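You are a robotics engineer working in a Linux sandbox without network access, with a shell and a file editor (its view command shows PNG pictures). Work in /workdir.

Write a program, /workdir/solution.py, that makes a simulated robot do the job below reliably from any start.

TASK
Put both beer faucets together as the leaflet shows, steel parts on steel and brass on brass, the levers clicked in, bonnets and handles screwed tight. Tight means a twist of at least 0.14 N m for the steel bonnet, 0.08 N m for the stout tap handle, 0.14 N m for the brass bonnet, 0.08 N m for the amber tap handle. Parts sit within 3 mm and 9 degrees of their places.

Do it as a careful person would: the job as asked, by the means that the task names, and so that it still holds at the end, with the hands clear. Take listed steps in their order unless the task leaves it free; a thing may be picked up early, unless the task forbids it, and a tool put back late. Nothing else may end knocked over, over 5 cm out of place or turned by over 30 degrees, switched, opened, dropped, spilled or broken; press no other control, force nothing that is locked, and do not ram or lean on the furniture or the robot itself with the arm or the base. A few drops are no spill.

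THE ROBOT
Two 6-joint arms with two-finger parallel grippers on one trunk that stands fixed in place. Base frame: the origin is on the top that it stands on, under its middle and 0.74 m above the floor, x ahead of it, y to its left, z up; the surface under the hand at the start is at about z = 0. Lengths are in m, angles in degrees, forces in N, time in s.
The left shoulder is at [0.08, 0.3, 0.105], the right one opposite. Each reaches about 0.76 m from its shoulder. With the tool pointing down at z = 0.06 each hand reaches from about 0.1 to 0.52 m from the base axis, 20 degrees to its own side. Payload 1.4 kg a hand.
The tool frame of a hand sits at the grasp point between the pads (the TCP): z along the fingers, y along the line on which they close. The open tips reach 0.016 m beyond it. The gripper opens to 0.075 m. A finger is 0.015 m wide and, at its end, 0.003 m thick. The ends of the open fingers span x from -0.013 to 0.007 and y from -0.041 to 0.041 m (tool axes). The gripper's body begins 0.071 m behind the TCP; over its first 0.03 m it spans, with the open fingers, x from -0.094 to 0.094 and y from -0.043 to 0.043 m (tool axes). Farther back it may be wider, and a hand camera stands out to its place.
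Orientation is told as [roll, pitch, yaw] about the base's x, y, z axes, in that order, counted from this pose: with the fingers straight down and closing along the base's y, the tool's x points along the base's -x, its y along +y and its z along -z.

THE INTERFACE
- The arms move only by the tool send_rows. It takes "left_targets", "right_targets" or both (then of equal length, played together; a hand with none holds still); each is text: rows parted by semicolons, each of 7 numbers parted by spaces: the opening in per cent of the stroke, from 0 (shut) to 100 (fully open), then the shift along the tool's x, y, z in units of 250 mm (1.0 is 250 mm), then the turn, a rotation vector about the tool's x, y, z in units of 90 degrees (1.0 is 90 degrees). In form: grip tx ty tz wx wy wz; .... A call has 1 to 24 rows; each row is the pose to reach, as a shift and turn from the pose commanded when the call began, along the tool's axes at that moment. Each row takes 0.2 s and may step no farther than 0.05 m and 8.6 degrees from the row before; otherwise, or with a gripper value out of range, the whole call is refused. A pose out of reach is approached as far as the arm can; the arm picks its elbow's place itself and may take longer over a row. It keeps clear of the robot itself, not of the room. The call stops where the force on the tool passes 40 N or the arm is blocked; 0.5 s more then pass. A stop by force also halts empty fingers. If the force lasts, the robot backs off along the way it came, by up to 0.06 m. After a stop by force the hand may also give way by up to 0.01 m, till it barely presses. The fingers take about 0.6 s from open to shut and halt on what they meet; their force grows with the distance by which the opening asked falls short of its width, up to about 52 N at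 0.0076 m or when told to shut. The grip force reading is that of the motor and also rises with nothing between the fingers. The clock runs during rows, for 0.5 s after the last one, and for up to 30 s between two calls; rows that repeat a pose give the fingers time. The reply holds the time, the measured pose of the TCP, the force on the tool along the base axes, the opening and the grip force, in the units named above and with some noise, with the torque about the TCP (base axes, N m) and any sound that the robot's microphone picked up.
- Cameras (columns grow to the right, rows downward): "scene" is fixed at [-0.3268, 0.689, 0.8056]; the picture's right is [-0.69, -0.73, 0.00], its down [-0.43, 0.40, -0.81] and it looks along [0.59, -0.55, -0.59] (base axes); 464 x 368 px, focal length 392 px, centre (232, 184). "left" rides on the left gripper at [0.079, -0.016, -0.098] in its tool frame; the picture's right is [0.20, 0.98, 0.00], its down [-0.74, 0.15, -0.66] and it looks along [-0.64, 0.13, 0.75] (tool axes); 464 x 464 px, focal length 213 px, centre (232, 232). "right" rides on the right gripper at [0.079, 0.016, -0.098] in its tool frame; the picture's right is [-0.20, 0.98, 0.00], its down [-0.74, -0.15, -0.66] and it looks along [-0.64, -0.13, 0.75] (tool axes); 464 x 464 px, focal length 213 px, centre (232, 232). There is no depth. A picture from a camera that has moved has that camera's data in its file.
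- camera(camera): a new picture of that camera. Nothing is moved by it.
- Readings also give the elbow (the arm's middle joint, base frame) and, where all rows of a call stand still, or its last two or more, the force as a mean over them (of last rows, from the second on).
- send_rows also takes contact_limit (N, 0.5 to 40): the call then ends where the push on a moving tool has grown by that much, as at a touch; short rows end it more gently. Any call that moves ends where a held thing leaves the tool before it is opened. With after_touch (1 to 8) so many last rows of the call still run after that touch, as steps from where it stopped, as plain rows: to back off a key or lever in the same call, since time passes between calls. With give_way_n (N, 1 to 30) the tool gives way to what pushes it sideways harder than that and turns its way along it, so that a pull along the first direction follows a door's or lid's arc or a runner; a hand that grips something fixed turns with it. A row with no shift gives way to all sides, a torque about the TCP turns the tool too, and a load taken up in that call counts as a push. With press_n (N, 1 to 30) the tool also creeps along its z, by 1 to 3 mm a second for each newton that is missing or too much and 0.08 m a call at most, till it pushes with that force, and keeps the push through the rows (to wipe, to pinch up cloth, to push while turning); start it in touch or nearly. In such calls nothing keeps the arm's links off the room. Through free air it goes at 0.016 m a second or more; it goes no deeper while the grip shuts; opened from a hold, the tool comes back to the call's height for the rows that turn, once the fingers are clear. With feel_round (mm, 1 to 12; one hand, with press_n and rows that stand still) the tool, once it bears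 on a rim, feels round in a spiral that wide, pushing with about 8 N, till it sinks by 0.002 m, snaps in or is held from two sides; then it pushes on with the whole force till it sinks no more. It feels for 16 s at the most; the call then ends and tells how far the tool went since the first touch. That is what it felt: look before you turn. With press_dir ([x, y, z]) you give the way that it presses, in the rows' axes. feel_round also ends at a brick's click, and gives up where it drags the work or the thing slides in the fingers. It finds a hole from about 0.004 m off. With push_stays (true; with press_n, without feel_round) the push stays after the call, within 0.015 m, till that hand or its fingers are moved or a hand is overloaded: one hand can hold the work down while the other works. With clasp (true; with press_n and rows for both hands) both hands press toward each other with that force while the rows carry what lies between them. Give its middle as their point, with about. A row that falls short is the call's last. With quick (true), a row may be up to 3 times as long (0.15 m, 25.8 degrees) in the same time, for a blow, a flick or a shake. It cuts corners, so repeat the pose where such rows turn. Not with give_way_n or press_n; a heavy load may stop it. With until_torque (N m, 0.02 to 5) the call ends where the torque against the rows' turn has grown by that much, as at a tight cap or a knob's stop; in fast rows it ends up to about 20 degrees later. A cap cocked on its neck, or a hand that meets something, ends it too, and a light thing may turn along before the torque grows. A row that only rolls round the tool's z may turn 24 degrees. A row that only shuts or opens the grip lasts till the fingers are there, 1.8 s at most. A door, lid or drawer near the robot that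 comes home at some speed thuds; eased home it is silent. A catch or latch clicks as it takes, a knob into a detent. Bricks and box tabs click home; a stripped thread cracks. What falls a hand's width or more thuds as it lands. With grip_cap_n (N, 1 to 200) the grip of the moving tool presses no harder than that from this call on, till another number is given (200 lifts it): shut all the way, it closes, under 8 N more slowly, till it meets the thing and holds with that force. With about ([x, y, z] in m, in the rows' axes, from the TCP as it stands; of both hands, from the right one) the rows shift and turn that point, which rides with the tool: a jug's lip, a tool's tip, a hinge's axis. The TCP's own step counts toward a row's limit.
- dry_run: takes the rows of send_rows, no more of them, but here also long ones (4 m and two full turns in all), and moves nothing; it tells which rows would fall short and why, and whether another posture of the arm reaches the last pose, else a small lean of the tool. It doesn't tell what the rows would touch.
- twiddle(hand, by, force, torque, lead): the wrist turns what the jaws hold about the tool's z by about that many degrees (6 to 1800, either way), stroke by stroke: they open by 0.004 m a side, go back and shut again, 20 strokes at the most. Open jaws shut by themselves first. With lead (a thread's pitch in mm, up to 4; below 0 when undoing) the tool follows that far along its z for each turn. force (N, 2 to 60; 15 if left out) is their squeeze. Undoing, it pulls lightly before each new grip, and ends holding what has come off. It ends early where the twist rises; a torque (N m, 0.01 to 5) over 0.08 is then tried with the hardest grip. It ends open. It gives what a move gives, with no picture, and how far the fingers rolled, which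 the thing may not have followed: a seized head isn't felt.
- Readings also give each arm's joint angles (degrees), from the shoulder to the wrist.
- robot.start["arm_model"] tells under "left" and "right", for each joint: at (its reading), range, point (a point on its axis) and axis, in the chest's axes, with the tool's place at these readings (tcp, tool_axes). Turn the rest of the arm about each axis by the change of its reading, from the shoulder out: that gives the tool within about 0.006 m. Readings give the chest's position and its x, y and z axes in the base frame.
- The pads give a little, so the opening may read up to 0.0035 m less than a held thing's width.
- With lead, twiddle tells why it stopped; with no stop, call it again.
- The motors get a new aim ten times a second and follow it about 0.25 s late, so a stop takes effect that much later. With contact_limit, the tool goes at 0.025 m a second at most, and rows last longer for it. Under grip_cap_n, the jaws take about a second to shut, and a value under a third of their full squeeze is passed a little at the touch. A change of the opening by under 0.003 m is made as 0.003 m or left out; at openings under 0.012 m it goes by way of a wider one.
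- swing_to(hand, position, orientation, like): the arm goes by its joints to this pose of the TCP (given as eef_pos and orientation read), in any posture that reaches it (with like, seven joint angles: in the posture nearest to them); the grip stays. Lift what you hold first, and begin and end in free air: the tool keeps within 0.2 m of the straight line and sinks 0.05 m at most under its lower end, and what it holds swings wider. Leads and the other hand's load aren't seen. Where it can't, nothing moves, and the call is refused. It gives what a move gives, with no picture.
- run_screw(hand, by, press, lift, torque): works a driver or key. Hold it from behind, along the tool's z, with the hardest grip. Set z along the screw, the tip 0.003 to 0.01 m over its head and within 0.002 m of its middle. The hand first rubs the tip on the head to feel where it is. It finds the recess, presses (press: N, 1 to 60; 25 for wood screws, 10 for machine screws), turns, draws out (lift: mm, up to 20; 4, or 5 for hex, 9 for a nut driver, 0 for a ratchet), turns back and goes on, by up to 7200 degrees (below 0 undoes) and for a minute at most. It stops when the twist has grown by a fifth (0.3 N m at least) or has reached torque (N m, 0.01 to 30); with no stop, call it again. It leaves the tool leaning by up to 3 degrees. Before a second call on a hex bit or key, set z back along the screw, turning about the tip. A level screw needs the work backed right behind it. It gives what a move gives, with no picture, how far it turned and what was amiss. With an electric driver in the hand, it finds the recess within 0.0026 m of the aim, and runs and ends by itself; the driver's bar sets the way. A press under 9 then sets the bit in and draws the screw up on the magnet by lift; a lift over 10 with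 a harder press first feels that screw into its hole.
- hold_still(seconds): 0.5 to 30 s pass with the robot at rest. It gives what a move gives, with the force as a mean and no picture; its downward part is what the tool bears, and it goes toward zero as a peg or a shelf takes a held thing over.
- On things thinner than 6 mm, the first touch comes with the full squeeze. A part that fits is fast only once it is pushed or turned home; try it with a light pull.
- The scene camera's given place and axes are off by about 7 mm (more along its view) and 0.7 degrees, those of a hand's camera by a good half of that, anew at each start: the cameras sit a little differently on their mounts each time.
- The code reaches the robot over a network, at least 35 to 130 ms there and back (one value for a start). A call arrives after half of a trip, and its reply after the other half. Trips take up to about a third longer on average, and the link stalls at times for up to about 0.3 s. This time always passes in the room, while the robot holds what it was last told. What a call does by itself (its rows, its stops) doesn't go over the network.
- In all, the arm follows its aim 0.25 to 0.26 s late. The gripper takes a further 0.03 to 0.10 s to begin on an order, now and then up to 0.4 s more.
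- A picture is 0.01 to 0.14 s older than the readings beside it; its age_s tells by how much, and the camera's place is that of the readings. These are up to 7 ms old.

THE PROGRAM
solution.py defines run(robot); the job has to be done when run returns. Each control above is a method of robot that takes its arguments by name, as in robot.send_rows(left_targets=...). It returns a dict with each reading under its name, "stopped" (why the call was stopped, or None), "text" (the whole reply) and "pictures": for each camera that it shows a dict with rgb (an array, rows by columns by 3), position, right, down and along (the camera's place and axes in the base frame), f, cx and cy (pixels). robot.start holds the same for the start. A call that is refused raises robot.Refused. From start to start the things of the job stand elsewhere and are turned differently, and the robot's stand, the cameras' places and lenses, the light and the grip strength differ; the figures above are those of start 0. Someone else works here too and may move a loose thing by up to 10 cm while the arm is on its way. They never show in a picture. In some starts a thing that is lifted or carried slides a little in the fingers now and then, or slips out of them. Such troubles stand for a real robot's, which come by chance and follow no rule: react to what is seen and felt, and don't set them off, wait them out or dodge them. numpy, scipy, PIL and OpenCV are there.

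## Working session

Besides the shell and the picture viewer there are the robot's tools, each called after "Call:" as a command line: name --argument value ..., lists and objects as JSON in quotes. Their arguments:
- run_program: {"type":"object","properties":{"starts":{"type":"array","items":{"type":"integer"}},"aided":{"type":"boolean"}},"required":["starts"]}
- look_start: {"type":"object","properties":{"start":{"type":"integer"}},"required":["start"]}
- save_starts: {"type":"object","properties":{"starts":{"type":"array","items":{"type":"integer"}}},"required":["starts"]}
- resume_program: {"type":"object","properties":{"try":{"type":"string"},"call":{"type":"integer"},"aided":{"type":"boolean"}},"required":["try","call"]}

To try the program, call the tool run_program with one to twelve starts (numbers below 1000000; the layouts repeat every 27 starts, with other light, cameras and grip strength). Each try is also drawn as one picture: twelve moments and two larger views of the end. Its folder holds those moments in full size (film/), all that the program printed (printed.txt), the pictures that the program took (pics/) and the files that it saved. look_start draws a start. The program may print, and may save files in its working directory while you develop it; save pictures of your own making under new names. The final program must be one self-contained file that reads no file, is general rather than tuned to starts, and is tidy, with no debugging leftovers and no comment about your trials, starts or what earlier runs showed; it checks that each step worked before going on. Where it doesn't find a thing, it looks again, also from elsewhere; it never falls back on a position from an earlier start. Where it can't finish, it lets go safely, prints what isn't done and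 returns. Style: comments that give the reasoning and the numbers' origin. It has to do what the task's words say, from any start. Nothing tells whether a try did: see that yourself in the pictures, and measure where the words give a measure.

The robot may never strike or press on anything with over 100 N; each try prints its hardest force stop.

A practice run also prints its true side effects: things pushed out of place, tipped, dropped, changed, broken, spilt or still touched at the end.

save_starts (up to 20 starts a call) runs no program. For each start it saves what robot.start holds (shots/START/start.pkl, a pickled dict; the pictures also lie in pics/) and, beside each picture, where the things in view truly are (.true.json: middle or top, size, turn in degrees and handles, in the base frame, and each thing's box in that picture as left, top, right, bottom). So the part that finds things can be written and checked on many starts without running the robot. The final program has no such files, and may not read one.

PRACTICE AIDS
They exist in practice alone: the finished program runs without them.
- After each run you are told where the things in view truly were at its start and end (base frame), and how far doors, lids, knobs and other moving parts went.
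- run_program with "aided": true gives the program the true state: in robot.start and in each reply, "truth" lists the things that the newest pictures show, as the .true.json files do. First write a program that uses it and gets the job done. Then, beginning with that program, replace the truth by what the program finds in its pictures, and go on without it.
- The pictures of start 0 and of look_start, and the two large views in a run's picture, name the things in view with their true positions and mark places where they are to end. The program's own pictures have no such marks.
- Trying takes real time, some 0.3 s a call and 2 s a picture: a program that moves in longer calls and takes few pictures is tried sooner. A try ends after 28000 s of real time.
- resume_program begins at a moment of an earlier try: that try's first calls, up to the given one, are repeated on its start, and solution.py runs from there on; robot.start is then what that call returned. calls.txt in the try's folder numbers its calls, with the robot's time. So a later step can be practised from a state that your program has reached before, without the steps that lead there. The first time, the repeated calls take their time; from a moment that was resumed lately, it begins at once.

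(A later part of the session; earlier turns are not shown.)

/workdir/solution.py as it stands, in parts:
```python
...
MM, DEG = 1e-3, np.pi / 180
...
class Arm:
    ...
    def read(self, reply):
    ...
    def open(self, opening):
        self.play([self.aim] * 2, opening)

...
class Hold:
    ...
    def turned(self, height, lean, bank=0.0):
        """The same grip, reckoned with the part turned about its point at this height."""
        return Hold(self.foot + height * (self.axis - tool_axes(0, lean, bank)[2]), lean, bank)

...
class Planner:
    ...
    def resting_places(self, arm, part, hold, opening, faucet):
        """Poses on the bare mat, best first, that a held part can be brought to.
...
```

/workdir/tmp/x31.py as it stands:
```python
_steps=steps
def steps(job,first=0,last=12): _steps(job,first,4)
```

```bash
cd /workdir && sed -n '810,927p;1025,1182p' solution.py
```

```text
    def pose(self):
        return true_pose(self.side, self.motors, self.errors, self.trail)

    def motors_for(self, tcp, axes):
        """Motor angles that truly bring the tool to these poses; NaN where out of reach."""
        tilt = from_rotvec(np.r_[self.errors[FOOT_TILT], 0])
        foot = arm_foot(self.side) * [1, 1, 0]
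        q = inverse(self.side, (tcp - foot - self.errors[FOOT_SHIFT]) @ tilt + foot, tilt.T @ axes)
        q = q - self.errors[ZEROS]
        return q - sag(self.side, q - sag(self.side, q)) * (1 + self.errors[GIVE])

    def rows(self, aims, opening):
        origin, origin_axes = forward(self.side, self.aim)
        tcps, axes = forward(self.side, aims)
        turns = to_rotvec(origin_axes.T @ axes)
        for k in range(1, len(turns)):
            if np.linalg.norm(turns[k] - turns[k - 1]) > np.pi:  # go on past half a turn
                turns[k] -= 2 * np.pi * unit(turns[k])
        rows = np.c_[np.full(len(aims), 100 * np.clip(opening / STROKE, 0, 1)),
                     (tcps - origin) @ origin_axes / 0.25, turns / (np.pi / 2)]
        return {self.name + "_targets": "; ".join(" ".join(f"{value:.6f}" for value in row)
                                                  for row in rows)}

    def balks_at(self, path):
        """The first posture on this path that the robot would refuse to take, or None."""
        knots = np.r_[[self.aim], path]
        lengths = np.r_[0, np.cumsum(abs(np.diff(knots, axis=0)).max(1) + 1e-6)]
        count = int(np.clip(lengths[-1] / (6 * DEG), 1, 24 - len(path)))
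        stops = np.union1d(np.linspace(0, lengths[-1], count + 1), lengths)[1:]
        aims = np.stack([np.interp(stops, lengths, joint) for joint in knots.T], 1)
        try:
            rows = self.rows(aims, self.opening)
            row = re.search(r"fall short: row (\d+)", self.robot.dry_run(**rows)["text"])
        except self.robot.Refused:
            return None  # too long to be tried at once; the move itself will tell
        return aims[int(row.group(1)) - 1] if row else None

    def spaced(self, path, pace):
        """Motor angles through this path, in rows no longer than `pace` times the limit."""
        knots = np.r_[[self.aim], np.atleast_2d(path)]
        tcps, axes = forward(self.side, np.linspace(knots[:-1], knots[1:], 21))
        turns = to_rotvec((axes[:-1].swapaxes(-1, -2) @ axes[1:]).reshape(-1, 3, 3))
        strides = np.maximum(np.linalg.norm(turns, axis=-1).reshape(20, -1) / ROW_TURN,
                             np.linalg.norm(np.diff(tcps, axis=0), axis=-1) / ROW_SHIFT)
        return np.concatenate([np.linspace(start, end, int(20 * stride / pace) + 2)[1:]
                               for start, end, stride in zip(knots, knots[1:], strides.max(0))])

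    def play(self, path, opening=None, pace=1.0, **options):
        """Moves the motors' aim through these angles. Gives the reason for a stop, or None."""
        aims = self.spaced(path, pace)
        if opening is not None:
            self.opening = opening
        for first in range(0, len(aims), 24):
            batch = aims[first:first + 24]
            try:
                reply = self.robot.send_rows(**self.rows(batch, self.opening), **options)
            except self.robot.Refused as refusal:
                raise Trouble(f"a move was refused ({refusal})") from refusal
            for aim in batch:
                # Follow each motor through its friction to know on which side the play lies.
                motors = np.clip(self.motors, aim - FRICTION, aim + FRICTION)
                self.trail = np.clip(self.trail - (motors - self.motors), -PLAY, PLAY)
                self.motors = motors
            self.read(reply)
            self.heard.append(str(reply.get("heard", "")))
            fell_short = next((key for key in reply if "out of reach" in key), None)
            if reply["stopped"] or fell_short:
                self.aim, self.adrift = self.motors.copy(), True
                return reply["stopped"] or fell_short
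            self.aim = batch[-1].copy()
        return None

    def pushing(self, motors, force):
        """Aims that make the fingertips push with this force (a vector) at these motor angles."""
        tcps, axes = forward(self.side, motors[..., None, :] + 1e-6 * np.eye(7, 6, -1))
        work = ((tcps + 0.015 * axes[..., 2]) * force[..., None, :]).sum(-1)
        return motors + (work[..., 1:] - work[..., :1]) / 1e-6 / STIFFNESS

    def trace(self, tcps, axes, force=0 * UP):
        """Moves through close poses, each motor's aim leading by as much as friction holds it."""
        path = self.motors_for(tcps, axes)
        lead = FRICTION * np.clip(np.diff(np.r_[[self.motors], path], axis=0) / (0.04 * DEG), -1, 1)
        aims = self.pushing(path, force) + lead
        if joint_room(aims).min() < 0:
            raise OutOfReach(f"a pose is out of the {self.name} hand's reach")
        stop = self.play(aims)
        if stop:
            kind = Blocked if "blocked" in stop else Trouble
            raise (OutOfReach if "out of reach" in stop else kind)(
                f"the {self.name} hand was stopped: {stop}")

    def glide(self, tcp, axes, step=4 * MM):
        """Moves along a straight line, by `step` (and 0.6 degrees for each mm of it) a row."""
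        start, start_axes = true_pose(self.side, self.motors, self.errors)
        spin = to_rotvec(axes @ start_axes.T)
        length = max(np.linalg.norm(tcp - start), np.linalg.norm(spin) / DEG / 0.6 * MM)
        count = int(length / step) + 1
        share = np.arange(1, count + 1)[:, None] / count
        self.trace(start + share * (tcp - start), from_rotvec(share * spin) @ start_axes)

    def shift(self, way):
        tcp, axes = self.pose()
        self.glide(tcp + way, axes)

    def rise(self):
        """Lifts the fingertips past the cards' tops, leaning no more than the reach asks.

        Once above the faucets they also draw back, out from under a card that may overhang them.
        """
        tcp, axes = self.pose()
        outward = unit((tcp - arm_foot(self.side)) * [1, 1, 0])
        leaning = from_rotvec(np.arange(0, 70, 2)[:, None] * DEG * np.cross(outward, UP)) @ axes
        path = [self.aim]
        for height in np.arange(tcp[2] + 0.02, CARD_HEIGHT + 0.05, 0.02):
            back = 0.06 * np.clip((height - 0.15) / 0.03, 0, 1) * outward
            postures = self.motors_for(np.r_[tcp[:2], height] - back, leaning)
            path += list(postures[joint_room(postures) > 3 * DEG][:1])
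        self.play(path)
    def clearance(self, arm, motors, opening=None, load=None, ignore=(), working=False):
        """The least gap between the arm, with what it holds, and all else, for each posture.

        On its way the arm keeps above whatever may lie about. While `working` its fingertips
        may reach the table, and the other arm is taken to be out of the way.
        """
        motors = np.atleast_2d(motors)
        gaps = np.full(len(motors), -1.0)
        usable = joint_room(motors) > 0.7 * DEG
        if not usable.any():
            return gaps
        opening = max(arm.opening, arm.width) if opening is None else opening
        places, radii = self.balls(arm, motors[usable], opening, arm.load if load is None else load)
        # The upper arm stands on its foot, so it counts only as an obstacle for the hand.
        upper, lower, hand = slice(0, 4), slice(4, None), slice(8, None)
        floor = np.where(radii < 5 * MM, -5 * MM, 0) if working else np.full(len(radii), LITTER)
        gap = np.minimum(self.distance(places[:, lower], ignore, 0.09),
                         places[:, lower, 2] - floor[lower])
        own = np.linalg.norm(places[:, hand, None] - places[:, None, upper], axis=-1)
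        gap = np.minimum((gap - radii[lower]).min(1),
                         (own - radii[hand, None] - radii[upper]).min((1, 2)))
        guard = guard_gap(arm.side, motors[usable], opening)
        gap = np.minimum(gap, (guard + 4 * MM) / 3 if working else guard + 8 * MM)
        for posture in arm.refused:
            unlike = np.linalg.norm(motors[usable] - posture, axis=1)
            gap = np.minimum(gap, 0.25 * (unlike - 5 * DEG))
        other = self.arms[-arm.side]
        theirs, their_radii = self.balls(other, other.motors, max(other.opening, other.width),
                                         other.load)
        if working:
            theirs, their_radii = theirs[:1], their_radii[:1]
        squares = ((places**2).sum(-1)[..., None] + (theirs**2).sum(-1) - 2 * places @ theirs.T)
        apart = (np.sqrt(np.maximum(squares, 0)) - their_radii).min(-1) - radii
        # The robot keeps its arms apart by itself, and would cut a move short to do so.
        gaps[usable] = np.minimum(gap, apart.min(1) - 0.015)
        return gaps

    def route(self, arm, goal, margin=0.015):
        """Way points in motor angles from the arm's place to the goal (RRT-Connect)."""
        ends = np.clip([arm.aim, goal], JOINT_MIN + 1 * DEG, JOINT_MAX - 1 * DEG)
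        # An end that lies close to something may be left no closer than it is.
        end_gaps = np.minimum(self.clearance(arm, ends), margin) - 1.5 * MM

        def free(a, b):
            steps = np.linspace(a, b, int(abs(b - a).max() / (1.5 * DEG)) + 2)
            away = abs(steps[:, None] - ends).max(-1)
            needed = np.minimum(end_gaps + 0.05 * np.maximum(away - 2 * DEG, 0), margin).min(1)
            return all((self.clearance(arm, steps[k::4]) >= needed[k::4]).all()
                       for k in (2, 0, 1, 3) if k < len(steps))

        if free(*ends):
            return [goal]
        trees = [([end], [None]) for end in ends]
        low = np.maximum(np.minimum(ends.min(0), [-20 * DEG] * 6) - 25 * DEG, JOINT_MIN)
        high = np.minimum(ends.max(0) + 25 * DEG, JOINT_MAX)
        low[2:5] = np.maximum(ends.min(0)[2:5] - 45 * DEG, JOINT_MIN[2:5])
        for attempt in range(1500):
            target = self.random.uniform(low, high)
            reached = []
            for nodes, parents in trees if attempt % 2 else trees[::-1]:
                nearest = int(np.linalg.norm(np.array(nodes) - target, axis=1).argmin())
                if not reached:
                    way = target - nodes[nearest]
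                    stride = self.random.uniform(5, 30) * DEG
                    target = nodes[nearest] + way * min(1, stride / abs(way).max())
                if not free(nodes[nearest], target):
                    break
                nodes.append(target)
                parents.append(nearest)
                reached.append(target)
            if len(reached) == 2:
                break
        else:
            raise Trouble("no free way for the arm")
        halves = []
        for nodes, parents in trees:
            at, half = len(nodes) - 1, []
            while at is not None:
                half.append(nodes[at])
                at = parents[at]
            halves.append(half)
        path, short = halves[0][::-1] + halves[1][1:], []
        while len(path) > 1:
            skip = next(k for k in range(len(path) - 1, 0, -1) if k == 1 or free(path[0], path[k]))
            path = path[skip:]
            short.append(path[0])
        return short

    def travel(self, arm, goal):
        """Moves to the goal. The robot keeps more room to itself than the balls do, so ask it."""
        try:
            for _ in range(8):
                path = self.route(arm, goal)
                refused = arm.balks_at(path)
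                if refused is None:
                    break
                if abs(refused - goal).max() < 4 * DEG:
                    raise Trouble("the arm would meet the robot there")
                arm.refused = np.r_[arm.refused, [refused]]
            else:
                raise Trouble("no way past the robot itself")
        finally:
            arm.refused = arm.refused[:0]
        stop = arm.play(path + [goal])
        if stop:
            raise Trouble(f"the {arm.name} arm was stopped on its way: {stop}")
        arm.find_aim()

    def viewpoints(self, arm, target, distances, slants, count=4000, margin=0.02, spot=(232, 125)):
        """Free postures from which the hand camera has the target near a pixel clear of the jaws.

        `slants` bound the ray's angle from straight down. Gives motor angles and camera places.
        """
        facing = self.random.uniform(-np.pi, np.pi, count)
        slant = self.random.uniform(*slants, count)
        rays = heading(facing) * np.sin(slant)[:, None] - UP * np.cos(slant)[:, None]
        eyes = target - rays * self.random.uniform(*distances, (count, 1))
        place, turned = camera_mount(arm.side, arm.errors[MOUNT])
        in_tool = axes_about(turned @ [(spot[0] - 232) / 213, (spot[1] - 232) / 213, 1])
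        spin = self.random.uniform(-np.pi, np.pi, count)
        axes = turn(2, facing) @ turn(1, np.pi - slant) @ turn(2, spin) @ in_tool.T
        motors = arm.motors_for(eyes - axes @ place, axes)
        sway = abs(motors[:, 4] - np.pi / 2)
        keep = np.flatnonzero((joint_room(motors) > 4 * DEG) & (sway < 1.15))[:300]
        keep = keep[self.clearance(arm, motors[keep]) > margin]
        return motors[keep], eyes[keep]

    def in_sight(self, arm, motors, eyes, target, ignore=()):
        """Whether neither a solid nor the arm itself stands between each eye and the target."""
        rays = eyes[:, None] + np.linspace(0.1, 0.93, 16)[:, None] * (target - eyes)[:, None]
        places, radii = link_balls(arm.side, motors)
        own = np.linalg.norm(rays[:, :, None] - places[:, None, :8], axis=-1) - radii[:8]
        return (self.distance(rays, ignore).min(1) > 2 * MM) & (own.min((1, 2)) > 0)

    def visit(self, arm, postures, merit):
        """Goes to the best of these postures that can be reached; tells whether there was one."""
        for k in np.argsort(-merit)[:4]:
            try:
                self.travel(arm, postures[k])
                return True
            except Trouble:
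                continue
        return False

    def park(self, arm, inward=-10 * DEG):
        """Holds the hand close to its own shoulder, higher than anything on the table."""
        goal = np.r_[inward, np.array([-16, 73, 83, 90, 0]) * DEG]
        if abs(arm.motors - goal).max() > 3 * DEG:
            self.travel(arm, goal)


# ======================================================================================
# Self-calibration. The readings are off by degrees, the fits allow half a millimetre. So
# each hand camera measures its own mount on the fingers, and its arm's errors on the stand.
# ======================================================================================

STAND_SPREAD = np.array([0.1, 0.1, 20 * DEG])  # x, y, yaw; of a first sighting, with room to spare
```

```bash
cd /workdir && sed -n '2304,2338p;2398,2467p;2541,2584p;2751,2829p' solution.py; cat dev/final.py | head -40
```

```text
class Planner:
    def __init__(self, scene):
        self.scene, self.room = scene, scene.room
        self.spurned = {side: np.zeros((0, 6)) for side in scene.arms}  # postures that failed

    def spurn(self, arm, tcp, axes):
        self.spurned[arm.side] = np.r_[self.spurned[arm.side], [arm.motors_for(tcp, axes)]]

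    def is_spurned(self, arm, motors):
        return (abs(motors[..., None, :] - self.spurned[arm.side]).max(-1) < 4 * DEG).any(-1)

    def comfort(self, arm, tcps, axes, opening, ignore=()):
        """How well (up to 1; under 0: not at all) the arm can take each row of tool poses."""
        motors = arm.motors_for(tcps, axes)
        merit = np.minimum((joint_room(motors) - 2.5 * DEG) / (12 * DEG), 1).min(-1)
        merit[self.is_spurned(arm, motors).any(-1)] = -1
        usable = merit > 0
        gaps = self.room.clearance(arm, motors[usable].reshape(-1, 6), opening, NO_LOAD, ignore,
                                   working=True)
        gaps = gaps.reshape(-1, motors.shape[-2]).min(-1)
        # Near the ends of the wrist's sway, small moves of the tool take large ones of the joints.
        sway = abs(motors[usable, :, 4] - np.pi / 2).max(-1)
        merit[usable] = np.minimum(merit[usable], gaps / (6 * MM)) * (1 - (sway / 1.6)**2)
        return merit

    def at_faucet(self, arm, hold, faucet, heights, opening, ignore=()):
        """The comfort of each of FACINGS, with the held part's foot at these heights."""
        tcps, axes = hold.tool(faucet.at(np.array(heights)), FACINGS[:, None])
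        return self.comfort(arm, tcps, axes, opening, ignore)

    def ways_on(self, arm, hold, part, faucet, width):
        fitting = FITTINGS[part.shape]
        heights = fitting.top + 15 * MM, fitting.end + 4 * MM
        return self.at_faucet(arm, hold, faucet, heights, width + 8 * MM, [part.name])

    def resting_places(self, arm, part, hold, opening, faucet):
        """Poses on the bare mat, best first, that a held part can be brought to.

        With a faucet, those come first from which it can then be taken on toward there.
        """
        spots, known = self.scene.spots(0.42)[::7], {}
        lies = part.is_rod or abs(hold.lean) > 50 * DEG
        free = self.room.distance(spots, [part.name], 0.1) - part.is_rod * part.shape.length / 2
        away = level_distance(spots, arm_foot(arm.side))
        merit = (np.minimum(free, 0.06) - 0.3 * abs(away - 0.24)
                 - 0.05 * level_distance(spots, arm.pose()[0]))
        usable = (free > 0.025) & (spots[:, 0] > 0.08)
        turns = np.array(sorted(range(-150, 181, 30), key=abs)) * DEG
        others = []
        for spot in spots[usable][np.argsort(-merit[usable])][:60]:
            for yaw in azimuth(spot - arm_foot(arm.side)) + turns:
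                pose = lying_pose(part.shape, spot, yaw) if lies else (spot * [1, 1, 0], UP)
                ghost = part.lying(*pose)
                spin = np.pi * (hold.lean < 0) if lies else yaw
                tcp, axes = hold.tool(ghost.foot, spin, part_frame(ghost.axis))
                if self.comfort(arm, tcp + np.array([[[0], [LIFT]]]) * UP, np.array([[axes] * 2]),
                                opening, [part.name])[0] > 0.25:
                    arms = [arm] if ghost.needs_tipping() else self.scene.arms.values()
                    picks = self.picks(ghost, arms, faucet, known=known) if faucet else []
                    onward = picks[0].merit if picks else -np.inf
                    if not faucet or onward > 0.4:
                        yield ghost.foot, ghost.axis, spin
                    else:
                        others.append((onward, ghost.foot, ghost.axis, spin))
        yield from (place[1:] for place in sorted(others, key=lambda place: -place[0]))


# ======================================================================================
# Taking parts and putting them down
# ======================================================================================

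class Lost(Trouble):
    """A part isn't where it was thought to be, or something unknown lies beside it."""

    def __init__(self, part, how, place):
        super().__init__(f"the {part.name} {how}")
        self.part, self.place = part, place


def grips(arm, width):
    """Whether the shut jaws are as wide as the part; the pads give by up to 3.5 mm."""
    return -3.7 * MM < arm.width - width < 2.5 * MM


class Hands:
    def __init__(self, scene):
        self.scene, self.room, self.arms = scene, scene.room, scene.arms
        self.planner = Planner(scene)
        self.arm = self.part = self.hold = self.width = None  # of the part in hand

    def approach(self, arm, tcp, axes, shifts, opening=None):
        """Goes to the first of these shifts of a pose; tells whether the rest can follow."""
        self.room.park(self.arms[-arm.side])
        if opening is not None and abs(arm.opening - opening) > 3 * MM:
            arm.open(opening)  # the robot judges a move by the jaws as they stand
        short, *goals = arm.motors_for(tcp + np.array(shifts), np.array([axes] * len(shifts)))
        with contextlib.suppress(Trouble):
            refused = arm.balks_at([short, *goals])
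            if refused is None or abs(refused - goals[-1]).max() > abs(short - goals).max():
                self.room.travel(arm, short)
                if arm.balks_at(goals) is None:
                    return True
        self.planner.spurn(arm, tcp, axes)
        return False

    def back_off(self, arm, opening, way):
        """Sets the jaws' opening and draws them away, as far as the arm reaches."""
        arm.relax()
        arm.open(opening)
        tcp, axes = arm.pose()
        ends = tcp + np.linspace(1, 0.1, 10)[:, None] * way
        reachable = joint_room(arm.motors_for(ends, np.array([axes] * 10))) > 2 * DEG
        if reachable.any():
            with contextlib.suppress(OutOfReach):
                arm.glide(ends[reachable.argmax()], axes, 6 * MM)

    def note(self, hold):
        self.hold, self.arm.load = hold, hold.balls(self.part.shape)

    def forget(self):
        for arm in self.arms.values():
            arm.load = NO_LOAD
        self.arm = self.part = self.hold = None

    def check_grip(self):
        if self.arm.width < self.width - 3 * MM:
            lost = Lost(self.part, "slipped out", self.hold.part_pose(self.arm)[0])
            self.forget()
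            raise lost

    def check_hold(self):
        """Looks how far the part has slid in the jaws. One camera can't tell how it leans."""
        arm, part = self.arm, self.part
        self.check_grip()
        view = self.scene.look(arm)
        view.blocked[:] = 0
        slide = [1 * MM, 0.3 * MM, 1 * MM]
        foot, axis, contrasts = part.fit([view], *self.hold.part_pose(arm), slide, 0,
                                         (6, 4, 3, 2, 1.5), arm.pose()[1])
        hold = Hold.on(arm, foot, axis)
        if contrasts[0] > FOUND:
            self.note(hold)

    def post_watch(self):
        """Brings the other hand's camera beside the rod in hand; tells whether it got there."""
        room, watcher = self.room, self.arms[-self.arm.side]
        foot, axis = self.hold.part_pose(self.arm)
        target, across = foot + 0.4 * self.part.shape.length * axis, self.arm.pose()[1][:, 1]
        for farthest in (0.22, 0.32):
    def bring_over(self, faucet, screwed):
        """Carries the part in hand over its faucet. Gives the hand's facing there."""
        hands = self.hands
        arm, part, fitting = hands.arm, hands.part, FITTINGS[hands.part.shape]
        for _ in range(8):
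            comfort = self.planner.ways_on(arm, hands.hold, part, faucet, hands.width)
            # The middle of a free range is the surest; a screw wants room to turn clockwise.
            merit = sum(np.roll(np.maximum(comfort, 0), k) for k in range(-2, 9 if screwed else 3))
            k = np.where(comfort > 0, merit * np.sqrt(np.maximum(comfort, 0)), -1).argmax()
            if comfort[k] <= 0:
                break
            tcp, axes = hands.hold.tool(faucet.at(fitting.end + 4 * MM), FACINGS[k])
            above = (fitting.top - fitting.end + 11 * MM) * UP
            arrived = hands.approach(arm, tcp, axes, (above, 0 * UP))
            hands.check_grip()
            if arrived:
                return FACINGS[k]
        raise Trouble(f"the {part.name} can't be brought over the {faucet.metal} faucet")

    def lower(self, faucet, facing):
        """Lowers the part in hand into the neck or over the lever, feeling for the opening."""
        hands = self.hands
        arm, fitting = hands.arm, FITTINGS[hands.part.shape]
        probe = min(7 * MM, fitting.mouth - fitting.end)

        def pose(height, offset):
            return hands.hold.tool(faucet.at(height) + turn(2, facing) @ np.r_[offset, 0], facing)

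        def reached():
            return hands.hold.part_pose(arm)[0][2] - faucet.rim[2]

        def hover(height, offset):
            arm.glide(*pose(height + 3.5 * MM, offset), 3 * MM)
            arm.settle(*pose(height + 3.5 * MM, offset), hands.hold.foot, 0.5 * MM)

        def sink(height, offset, enough, push):
            # Aiming 2.5 mm too low presses with about 1 N.
            arm.glide(*pose(height - 2.5 * MM, offset), 2 * MM)
            if reached() > enough:
                arm.play(arm.pushing(arm.motors_for(*pose(reached(), offset)), -push * UP) + DITHER)

        watched = hands.part.shape is HANDLE and hands.post_watch() and hands.watch()
        if fitting.mouth - fitting.end < 10 * MM and not watched:
            # So short a way in can only be told from a touch beside the opening.
            beside = np.array([0, 6 * MM])
            hover(fitting.top + 2 * MM, beside)
            sink(fitting.mouth - 3.5 * MM, beside, np.inf, 0)
            hands.note(hands.hold.slid(fitting.mouth - reached()))
            arm.shift(5 * MM * UP)
        depths, enough = [], 0.5 * probe
        for k in range(len(OFFSETS) + 1):
            if k == len(OFFSETS):
                # A ring that barely stands out from the fingertips can't sink far: compare depths.
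                enough = max(max(depths) - 0.3 * MM, np.median(depths) + 0.7 * MM, 0.3 * probe)
            offset = OFFSETS[k if k < len(OFFSETS) else np.argmax(depths)]
            hover(fitting.mouth if k else fitting.top, offset)
            sink(fitting.mouth - probe, offset, fitting.mouth - enough, 2.5)
            # A handle pivots easily in the jaws, and may go down beside the lever.
            beside = (watched and hands.watch()
                      and level_distance(hands.hold.part_pose(arm)[0], faucet.rim) > 5 * MM)
            depths.append(0 if beside else fitting.mouth - reached())
            if depths[-1] > enough:
                break
            arm.shift((fitting.mouth + 4 * MM - reached()) * UP)
            hands.check_grip()
        else:
            raise Trouble(f"the {hands.part.name} won't go on")
        if fitting.end < fitting.mouth - probe and hands.part.shape is not LEVER:
            for offset in OFFSETS[:5]:
                sink(fitting.end, offset, fitting.end + 2 * MM, 3.5)
                if reached() < fitting.end + 5 * MM:
                    break
            else:
                # On its head, a bonnet stops 5 mm short.
                hands.part.inverted = hands.part.shape is BONNET and reached() < 5 * MM
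                raise Trouble(f"the {hands.part.name} sticks on the lever")
        hands.check_grip()
        self.room.park(self.arms[-arm.side])

import ast,glob
src=''.join(open(f).read() for f in sorted(glob.glob('/workdir/src/*.py')))
lines=src.split('\n'); drop=set()
for n in ast.walk(ast.parse(src)):
    if isinstance(n,ast.Expr) and isinstance(n.value,ast.Call) and getattr(n.value.func,'id','') in('log','hook'):
        drop|=set(range(n.lineno-1,n.end_lineno))
out='\n'.join(l for i,l in enumerate(lines) if i not in drop)
compile(out,'solution.py','exec')
open('/workdir/solution.py','w').write(out)
for i,l in enumerate(out.split('\n')):
    if len(l)>100: print(i+1,len(l),l)
```

```bash
cd /workdir && ls runs/096_start134/pics | grep png | tail -n 14 | tr '\n' ' '; awk '{print $4}' runs/096_start134/calls.txt | tail -n 230 | uniq -c | tr '\n' ' '; for f in $(ls runs/096_start134/pics/*.json | sed 's/.*\///' | sort -n | tail -n 3); do echo $f; cut -c1-500 runs/096_start134/pics/$f | tr -d '\n ' | cut -c1-500; echo; done
```

```text
670_right.png 676_right.png 688_right.png 703_right.png 709_left.png 712_left.png 718_left.png 735_left.png 853_left.png 856_left.png 862_left.png 869_left.png 991_left.png 994_left.png     230 send_rows 1158_right.json
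{"position":[0.1913,-0.0128,0.2863],"right":[0.6196,0.1827,0.7634],"down":[0.4848,-0.854,-0.1892],"along":[0.6173,0.4873,-0.6177],"f":212.9,"cx":232.0,"cy":232.0,"age_s":0.029}

1169_left.json
{"position":[0.1263,0.1595,0.2987],"right":[0.2728,0.9501,-0.1512],"down":[0.4128,0.0265,0.9104],"along":[0.869,-0.3109,-0.3849],"f":212.9,"cx":232.0,"cy":232.0,"age_s":0.051}

1170_right.json
{"position":[0.1913,-0.0128,0.2861],"right":[0.62,0.183,0.763],"down":[0.4848,-0.8539,-0.1893],"along":[0.6168,0.4873,-0.6182],"f":212.9,"cx":232.0,"cy":232.0,"age_s":0.037}
```

```bash
cd /workdir && sed -n '2130,2187p;2233,2259p;1451,1458p;1838,1842p;2041,2052p' solution.py; grep -n -A9 "^def lying_pose" solution.py; grep -n "^HANDLE\|^LEVER\|^LIFT" -A2 solution.py; cat dev/x31.py | head -30; ls -t runs/*/*.pkl | head -5; grep -n "no room to put" -B12 -A8 src/*.py | head -40; python3 -c "
from PIL import Image
import glob,os
fs=sorted(glob.glob('runs/096_start134/pics/*.png'),key=lambda f:int(os.path.basename(f).split('_')[0]))[-8:]
print(fs)
im=Image.new('RGB',(464*4,464*2))
for k,f in enumerate(fs): im.paste(Image.open(f),(464*(k%4),464*(k//4)))
im.save('tmp/m134.png')"
```

```text
    def lying(self, foot, axis):
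        """A copy of the part in another pose."""
        ghost = copy.copy(self)
        ghost.foot, ghost.axis = foot, axis
        return ghost

    def stands(self):
        return self.axis[2] > 0.7
    def put(self, part, foot, axis=UP):
        """Records where a part is; a foot of None says that this isn't known."""
        part.foot, part.axis = foot, axis
        self.room.solids[part.name] = [] if foot is None else part.solids()

    def look_round(self, middle):
        """Finds anew what lies round a place, after a part wasn't there or one was in the way."""
        # A part may have been moved by 0.1 m, and reaches up to 0.05 m from its middle.
        spots = self.spots()
        map_ = Map(self.survey(spots[level_distance(spots, middle) < 0.15]), spots)
        for part in self.loose_parts():
            views = map_.best_views(part.middle(), 4)
            near = level_distance(part.middle(), middle) < 0.11
            if near and views and not self.refit(part, views[::-1]):
                self.put(part, None)
        self.find_missing(map_)

class Hold:
    """How a part sits in the jaws: its foot in the tool frame, and the lean that stands it up."""

    def __init__(self, foot, lean, bank=0.0):
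        self.foot, self.lean, self.bank = foot, lean, bank
        self.axis = tool_axes(0, lean, bank)[2]

    @staticmethod
    def on(arm, foot, axis, centred=True):
        """The hold of a hand on a part in this pose. Closing jaws centre it and turn it square."""
        tcp, axes = arm.pose()
        foot, axis = np.array([foot - tcp, axis]) @ axes
        if centred:
            height = (TIP_CORNERS.mean(0) - foot) @ axis
            gripped, axis = (foot + height * axis) * [1, 0, 1], unit(axis * [1, 0, 1])
            foot = gripped - height * axis
        return Hold(foot, np.arctan2(-axis[0], -axis[2]), np.arcsin(axis[1]))

    @staticmethod
    def from_end(lean, gap, bank=0.0):
        """The fingers reach down a part till `gap` above its foot."""
        hold = Hold(np.array([-0.7 + 4 * np.sin(lean), 0, 15.6]) * MM, lean, bank)
        return hold.slid(hold.gap() - gap)

    @staticmethod
    def from_side(lean, height, depth):
        """The fingers cross a part at this height and reach `depth` past its axis."""
        hold = Hold(TIP_CORNERS.mean(0), lean)
        across = np.sign(lean) * np.array([-np.cos(lean), 0, np.sin(lean)])
        beyond = ((TIP_CORNERS - hold.foot) @ across).max()
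        return Hold(hold.foot + (beyond - depth) * across - height * hold.axis, lean)

    def slid(self, way):
        return Hold(self.foot + way * self.axis, self.lean, self.bank)

    def turned(self, height, lean, bank=0.0):
        """The same grip, reckoned with the part turned about its point at this height."""
        return Hold(self.foot + height * (self.axis - tool_axes(0, lean, bank)[2]), lean, bank)

    def gap(self):
        return ((TIP_CORNERS - self.foot) @ self.axis).min()

    def tool(self, foot, facing, frame=np.eye(3)):
        """The tool's pose with the part's foot there and its axis along the frame's z."""
        axes = frame @ tool_axes(facing, self.lean, self.bank)
        tcp = foot - axes @ self.foot
        return tcp, np.broadcast_to(axes, tcp.shape + (3,))

    def part_pose(self, arm):
        tcp, axes = arm.pose()
        return tcp + axes @ self.foot, axes @ self.axis

    def balls(self, shape):
        if shape.length < 0.03:
            return np.array([[*(self.foot + shape.length / 2 * self.axis),
                              np.hypot(shape.radius, shape.length / 2) - 1 * MM]])
        heights = np.linspace(3 * MM, shape.length - 4 * MM, 9)
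        return np.c_[self.foot + heights[:, None] * self.axis, shape.radius_at(heights)]
def part_frame(axis):
    """Axes with z along a part; where it lies, x points down."""
    if axis[2] > 0.7:
        return from_rotvec(np.cross(UP, axis))
    down = unit(axis * axis[2] - UP)
    return np.stack([down, np.cross(axis, down), axis], 1)


def holds_for(part):
    """Holds that the table allows, each with its spins, the part's width there and a merit.

    The camera on one side and the gripper's body on the other let the tool lean from -28 to
    38 degrees over the table.
    """
    shape = part.shape
    if part.stands():
        # At the necks the wrist's range asks for some 22 degrees.
        return [(Hold.from_end(lean * DEG, RING_GAP), FACINGS, 2 * shape.radius,
                 -abs(lean - 22) / 80) for lean in (22, 29, 36, 12, 0, -12, -22)]
    height, depth = ROD_GRIPS.get(shape, (shape.length / 2, 4 * MM))
    others = {LEVER: (8, -8), HANDLE: (8, -8, 16, -16)}.get(shape, ())
    heights = height + np.r_[0, others] * MM
    return [(Hold.from_side(lean * DEG, at, depth), ROLLS + np.pi * (lean < 0),
             2 * shape.radius_at(at), -abs(abs(lean) - 64) / 200 - abs(at - height) / (80 * MM))
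            for lean in (64, 72, 81, 90, 102, 115, -64, -77, -90, -102, -115) for at in heights]


716:def lying_pose(shape, spot, yaw):
717-    """Foot and axis of a part that lies on the mat with its top toward `yaw`."""
718-    # A lever rests on its ball and its top end, a handle on its ferrule and its belly.
719-    rests = {LEVER: (-4.2 * DEG, 8.8 * MM), HANDLE: (3 * DEG, 9 * MM)}
720-    slope, height = rests.get(shape, (0, shape.radius))
721-    axis = heading(yaw) * np.cos(slope) + UP * np.sin(slope)
722-    return spot * [1, 1, 0] + height * UP - shape.length / 2 * heading(yaw), axis
723-
724-
725-def ring_poses(shape, spot, tumbled, yaw=0.0):
710:LEVER = Shape([(0, 2.85), (6.8, 3.4), *ball(13.8, 7.75, 38, 132), (20.1, 4.6), (47.5, 4.6),
711-               (48, 4.35), (60.2, 4.35), (60.8, 3.7)])
712:HANDLE = Shape([(0, 7.8), (15, 7.8), (15.5, 8.75), (55, 11.65), (75, 13.05), (88, 13.85),
713-                (94, 13.95), (98, 12.9), (101.5, 10.3), (104, 5.5)])
714-
--
2118:LIFT = 45 * MM  # from a part on the table up to where the arm may travel
2119-RAISE = 15 * MM  # so much of that way is straight up in any case
2120-# Where the fingers cross a rod, and how far they reach past its axis. A lever is held by its
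def run(robot):
    r=Proxy(robot); job,_,_=load('/workdir/runs/083_start21/ck0.pkl',r); room=job.room
    for a in job.arms.values(): a.motors=None; a.read(robot.start); a.aim=a.motors.copy(); a.opening=STROKE; a.rise(); room.park(a)
    arm=job.arms[-1]; known=set(arm.reply)
    def drift():
        R=[]
        for s in (DITHER,-DITHER): arm.play(arm.aim+s); R.append(arm.motors)
        return (np.mean(R,0)-arm.aim)/DEG
    def sync():
        tcp,axes=forward(arm.side,arm.aim); t=r.last['time']
        try: rep=r.swing_to(hand=arm.name,position=tcp.tolist(),orientation=Rotation.from_matrix(axes@FINGERS_DOWN.T).as_euler('xyz',degrees=True).tolist(),like=(np.insert(arm.aim,2,0)/DEG).tolist())
        except r.Refused as e: print('REFUSED',e); return
        arm.read(rep); print(' swing %.1f s'%(rep['time']-t),(arm.motors-arm.aim)/DEG,[k for k in rep if k not in known],rep['text'][:100] if not r.n%5 else '')
    play=Arm.play
    def spy(self,path,*a,**k):
        out=play(self,path,*a,**k); new=[k for k in self.reply if k not in known]
        if new or out: print('   NEW',out,new)
        return out
    Arm.play=spy
    print('start',drift()); sync(); print('synced',drift())
    import glob
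    P=[]
    for f in sorted(glob.glob('/workdir/runs/083_start21/*_watch.pkl')):
        for v in load(f)[0]:
            if v.side==-1 and all(abs(v.motors-p).max()>0.2 for p in P): P.append(v.motors)
    for p in P[:4]:
        try: room.travel(arm,p)
        except Trouble as e: print(e); continue
        print('at',p/DEG,drift()); room.park(arm); print('parked',drift()); sync(); print('synced',drift())
runs/092_start91/ck12.pkl
runs/092_start90/ck12.pkl
runs/092_start91/1403_watch.pkl
runs/092_start91/1393_watch.pkl
runs/092_start91/1389_over.pkl
src/i_hands.py-190-        return contrasts[1] > 0.45
src/i_hands.py-191-
src/i_hands.py-192-    def set_aside(self, faucet=None):
src/i_hands.py-193-        """Puts the part in hand on the bare mat; with a faucet, where it can be taken there."""
src/i_hands.py-194-        arm, part, hold, opening = self.arm, self.part, self.hold, self.width + 13 * MM
src/i_hands.py-195-        for foot, axis, spin in self.planner.resting_places(arm, part, hold, opening, faucet):
src/i_hands.py-196-            tcp, axes = hold.tool(foot, spin, part_frame(axis))
src/i_hands.py-197-            arrived = self.approach(arm, tcp, axes, (LIFT * UP, 0 * UP))
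src/i_hands.py-198-            self.check_grip()
src/i_hands.py-199-            if arrived:
src/i_hands.py-200-                break
src/i_hands.py-201-        else:
src/i_hands.py:202:            raise Trouble(f"there is no room to put the {part.name} down")
src/i_hands.py-203-        arm.glide(tcp + 6 * MM * UP, axes, 6 * MM)
src/i_hands.py-204-        arm.glide(tcp - 2 * MM * UP, axes, 2 * MM)
src/i_hands.py-205-        self.scene.put(part, hold.part_pose(arm)[0] * [1, 1, 0] + foot[2] * UP, axis)
src/i_hands.py-206-        self.forget()
src/i_hands.py-207-        self.back_off(arm, opening, LIFT * UP)
src/i_hands.py-208-
src/i_hands.py-209-    def get_free(self):
src/i_hands.py-210-        """After a mishap: puts down what is carried, and draws back from whatever is near."""
['runs/096_start134/pics/1134_left.png', 'runs/096_start134/pics/1135_right.png', 'runs/096_start134/pics/1145_left.png', 'runs/096_start134/pics/1146_right.png', 'runs/096_start134/pics/1157_left.png', 'runs/096_start134/pics/1158_right.png', 'runs/096_start134/pics/1169_left.png', 'runs/096_start134/pics/1170_right.png']
```

View /workdir/tmp/m134.png

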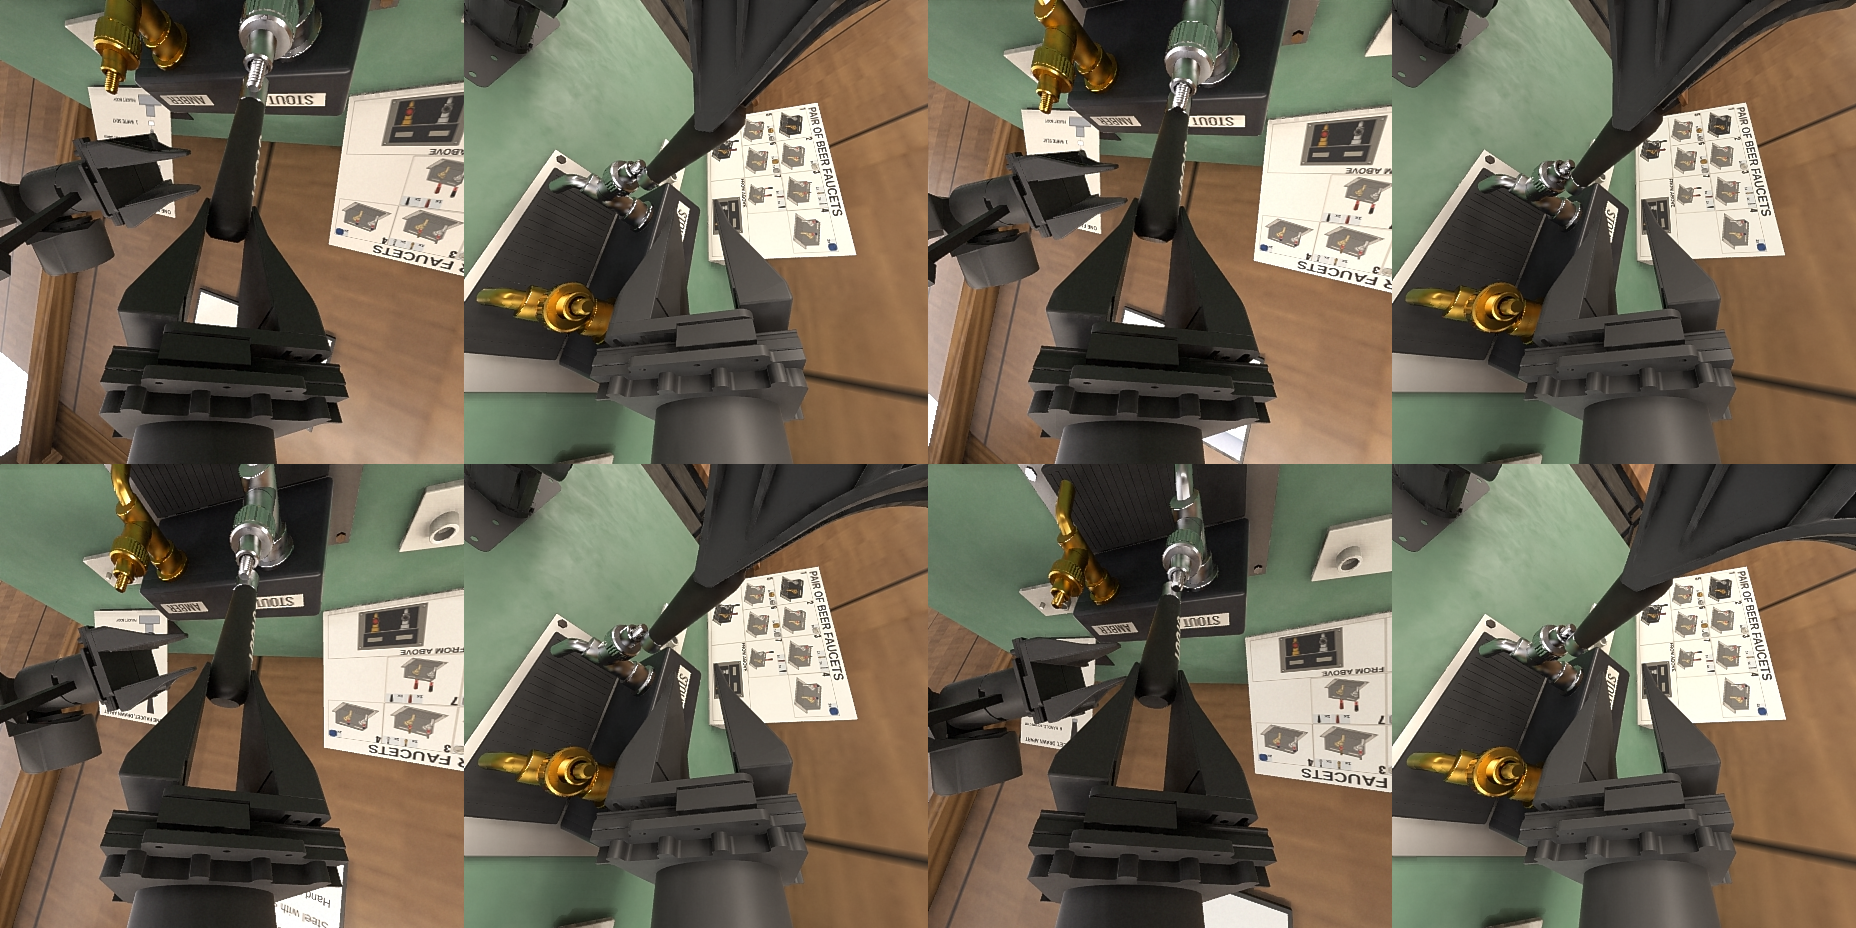

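```bash
cd /workdir && cp -r src tmp/src_ctx17a && python3 - <<'E'
p='src/i_hands.py'; s=open(p).read()
old='''        arm, part, hold, opening = self.arm, self.part, self.hold, self.width + 13 * MM
        for foot, axis, spin in self.planner.resting_places(arm, part, hold, opening, faucet):
'''
new='''        arm, part, holds, opening = self.arm, self.part, [self.hold], self.width + 13 * MM
        if part.is_rod:
            # A rod that has pivoted till it points along the fingers can't be laid flat. Then its
            # lower end is set on the mat, at the least slope, and the other end sinks by itself.
            lean = self.hold.lean
            lower_end = 0.0 if abs(lean) < 90 * DEG else part.shape.length
            leans = np.linspace(lean, np.copysign(90 * DEG, lean), 7)[1:]
            holds += [self.hold.turned(lower_end, squarer) for squarer in leans]
        places = ((hold, *place) for hold in holds
                  for place in self.planner.resting_places(arm, part, hold, opening, faucet))
        for hold, foot, axis, spin in places:
'''
assert s.count(old)==1; open(p,'w').write(s.replace(old,new))
E
cat dev/mk.sh; head -12 dev/an32.py; grep -n "def load" -A14 dev/*.py | head -40; grep -n "FITTINGS = " -A9 solution.py; ls runs/096_start134/pics | grep png | sort -n | tail -n 26 | tr '\n' ' '; python3 -c "
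from PIL import Image
import glob,os
fs=sorted(glob.glob('runs/096_start134/pics/*.png'),key=lambda f:int(os.path.basename(f).split('_')[0]))[-16:-8]
print(fs)
im=Image.new('RGB',(464*4,464*2))
for k,f in enumerate(fs): im.paste(Image.open(f),(464*(k%4),464*(k//4)))
im.save('tmp/m134.png')"
```

```text
#!/bin/bash
cd /workdir; cat src/*.py dev/h.py "$@" > solution.py
# offline replay of the calibration from a run's pictures
exec(open('/workdir/dev/lib.py').read())
class FakeArm(Arm):
    def __init__(s,side): s.side=side; s.name='left' if side>0 else 'right'; s.errors=np.zeros(len(ERROR_SPREAD)); s.trail=np.zeros(6); s.width=0.075
    def view(s,path):
        d=json.load(open(path[:-4]+'.json')); d['rgb']=cv2.imread(path)[...,::-1]; v=View(d); p,a=camera_mount(s.side); ax=v.axes@a.T
        s.motors=inverse(s.side,v.place-ax@p,ax); return s.posed(d)
def draw(v,pose,col=(0,0,255)):
    im=v.rgb[...,::-1].astype(np.uint8).copy()
    for a in v.pixels(stand_edges(pose[0]).points,pose): cv2.circle(im,tuple((a*16).astype(int)),12,col,-1,cv2.LINE_AA,4)
    return im
def replay(run,show=False):
dev/errfit.py:14:def load(d):
dev/errfit.py-15-    log=pickle.load(open(d+'/log.pkl','rb')); obs,P,t,R,X,cnt,S=pickle.load(open(d+'/ba.pkl','rb'))
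dev/errfit.py-16-    m=len(P); S=S[:6*m,:6*m]-np.diag(np.tile([1/0.02**2]*3+[1/0.1**2]*3,m))*0.99
dev/errfit.py-17-    q=[];sg=[];prev={}
dev/errfit.py-18-    for e,(cp,cR) in zip(log,P):
dev/errfit.py-19-        mp,mR=mount(e['side']); Rt=cR@mR.T; qq=ik(e['side'],cp-Rt@mp,Rt); q.append(qq)
dev/errfit.py-20-        sg.append(np.clip((qq-prev.get(e['side'],qq))/2,-1,1)); prev[e['side']]=qq
dev/errfit.py-21-    return log,np.array(q),np.array(sg),t,R,S,cnt
dev/errfit.py-22-if __name__=='__main__':
dev/errfit.py-23-  for d in sys.argv[1:]:
dev/errfit.py-24-    log,q,sg,t,R,S,cnt=load(d); m=len(log); sides=[e['side'] for e in log]
dev/errfit.py-25-    G=np.array([grav(s,x) for s,x in zip(sides,q)])
dev/errfit.py-26-    Cv=np.linalg.inv(S+np.eye(6*m)*1e-3)+np.diag(np.tile([0.0003**2]*3+[0.001**2]*3,m)); Wh=np.linalg.cholesky(np.linalg.inv(Cv)).T
dev/errfit.py-27-    sd=np.array([np.sqrt(np.trace(np.linalg.inv(S[6*i:6*i+6,6*i:6*i+6]+np.eye(6))[:3,:3])) for i in range(m)]); good=sd<0.001
dev/errfit.py-28-    for name,use in [('off',(1,0,0,0)),('off+grav',(1,1,0,0)),('off+grav+back',(1,1,1,0)),('+base',(1,1,1,1))]:
--
dev/h.py:34:def load(path,robot=None):
dev/h.py-35-    class U(pickle.Unpickler):
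dev/h.py-36-        def persistent_load(s,k): return robot if k=='robot' else globals()[k]
dev/h.py-37-    with open(path,'rb') as f: o=U(f).load()
dev/h.py-38-    if os.path.getmtime(path)<1798370172 and isinstance(o,tuple) and hasattr(o[0],'scene'):
dev/h.py-39-        G=globals(); keep=G['JOINT_GIVE'],G['JOINT_FALL']; q=np.random.default_rng(0).uniform([0,-10,70,30,50,-90],[90,50,130,85,130,90],(300,6))*DEG
dev/h.py-40-        for a in o[0].scene.arms.values():
dev/h.py-41-            G['JOINT_GIVE'],G['JOINT_FALL']=np.array([0,.052,.105,.28,.88,0] if '/070_' in path else [0,.045,.11,.48,1,0])*DEG,0; old=sag(a.side,q)*(1+a.errors[GIVE]); G['JOINT_GIVE'],G['JOINT_FALL']=keep; new=sag(a.side,q)
dev/h.py-42-            for j in range(1,5): k,c=np.polyfit(new[:,j],old[:,j],1); a.errors[ZEROS][j]+=c; a.errors[GIVE][j]=k-1
dev/h.py-43-    if isinstance(o,tuple) and hasattr(o[0],'scene'):
dev/h.py-44-        for p,q in zip(o[0].scene.parts,make_parts()): p.paints=q.paints
dev/h.py-45-        for p in o[0].scene.parts: p.to_turn=getattr(p,'to_turn',0); p.hemmed_in=getattr(p,'hemmed_in',False); p.inverted=getattr(p,'inverted',False); p.tumbled=getattr(p,'tumbled',False)
dev/h.py-46-    if isinstance(o,tuple) and hasattr(o[0],'parts'):
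dev/h.py-47-        for p,q in zip(o[0].parts,make_parts()): p.paints=q.paints
dev/h.py-48-    return o
--
dev/x2.py:102:def loaded(job,arm,hold,foot,a,b,force,push=0,side=0,across=0,tag=''):
dev/x2.py-103-    def aims(fs,k):
dev/x2.py-104-        path=arm.motors_for(*hold.tool(foot,fs)); return path,wrench(arm,path,k*(side*heading(fs)+across*heading(fs+np.pi/2)-push*UP))
dev/x2.py-105-    job.stroke(arm,hold,foot,job.at,a); arm.shut(force); job.at=b
dev/x2.py-106-    if push or side or across: arm.play([aims(np.array([a]),k)[1][0] for k in np.linspace(0,1,10)])
dev/x2.py-107-    p0=(hold.part_pose(arm)[0]-foot)/MM; tz=[]
dev/x2.py-108-    try:
dev/x2.py-109-        for u,v in zip(np.linspace(a,b,4),np.linspace(a,b,4)[1:]):
2203:FITTINGS = {SEAT: Fitting(0, 0, -3.1, -25.4, 25), LEVER: Fitting(0, 0, -15.3, -25.4, 40),
2204-            CUP: Fitting(STEM, STEM, -3.1, -7.5, 25), BONNET: Fitting(STEM, STEM - 13, -4, -8, 25),
2205-            COLLAR: Fitting(STEM, STEM, 9.3, 9.3, 25), HANDLE: Fitting(STEM, STEM, 27.7, 23.3, 50)}
2206-RING_GAP = 3.1 * MM  # a ring stands out this far under the fingertips
2207-
2208-
2209-class Faucet:
2210-    def __init__(self, metal, beer, rim):
2211-        self.metal, self.beer, self.rim = metal, beer, rim
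2212-
862_left.png 869_left.png 991_left.png 994_left.png 1000_left.png 1009_left.png 1038_right.png 1041_right.png 1047_right.png 1056_right.png 1088_left.png 1091_left.png 1098_left.png 1104_left.png 1111_left.png 1112_right.png 1122_left.png 1123_right.png 1134_left.png 1135_right.png 1145_left.png 1146_right.png 1157_left.png 1158_right.png 1169_left.png 1170_right.png ['runs/096_start134/pics/1088_left.png', 'runs/096_start134/pics/1091_left.png', 'runs/096_start134/pics/1098_left.png', 'runs/096_start134/pics/1104_left.png', 'runs/096_start134/pics/1111_left.png', 'runs/096_start134/pics/1112_right.png', 'runs/096_start134/pics/1122_left.png', 'runs/096_start134/pics/1123_right.png']
```

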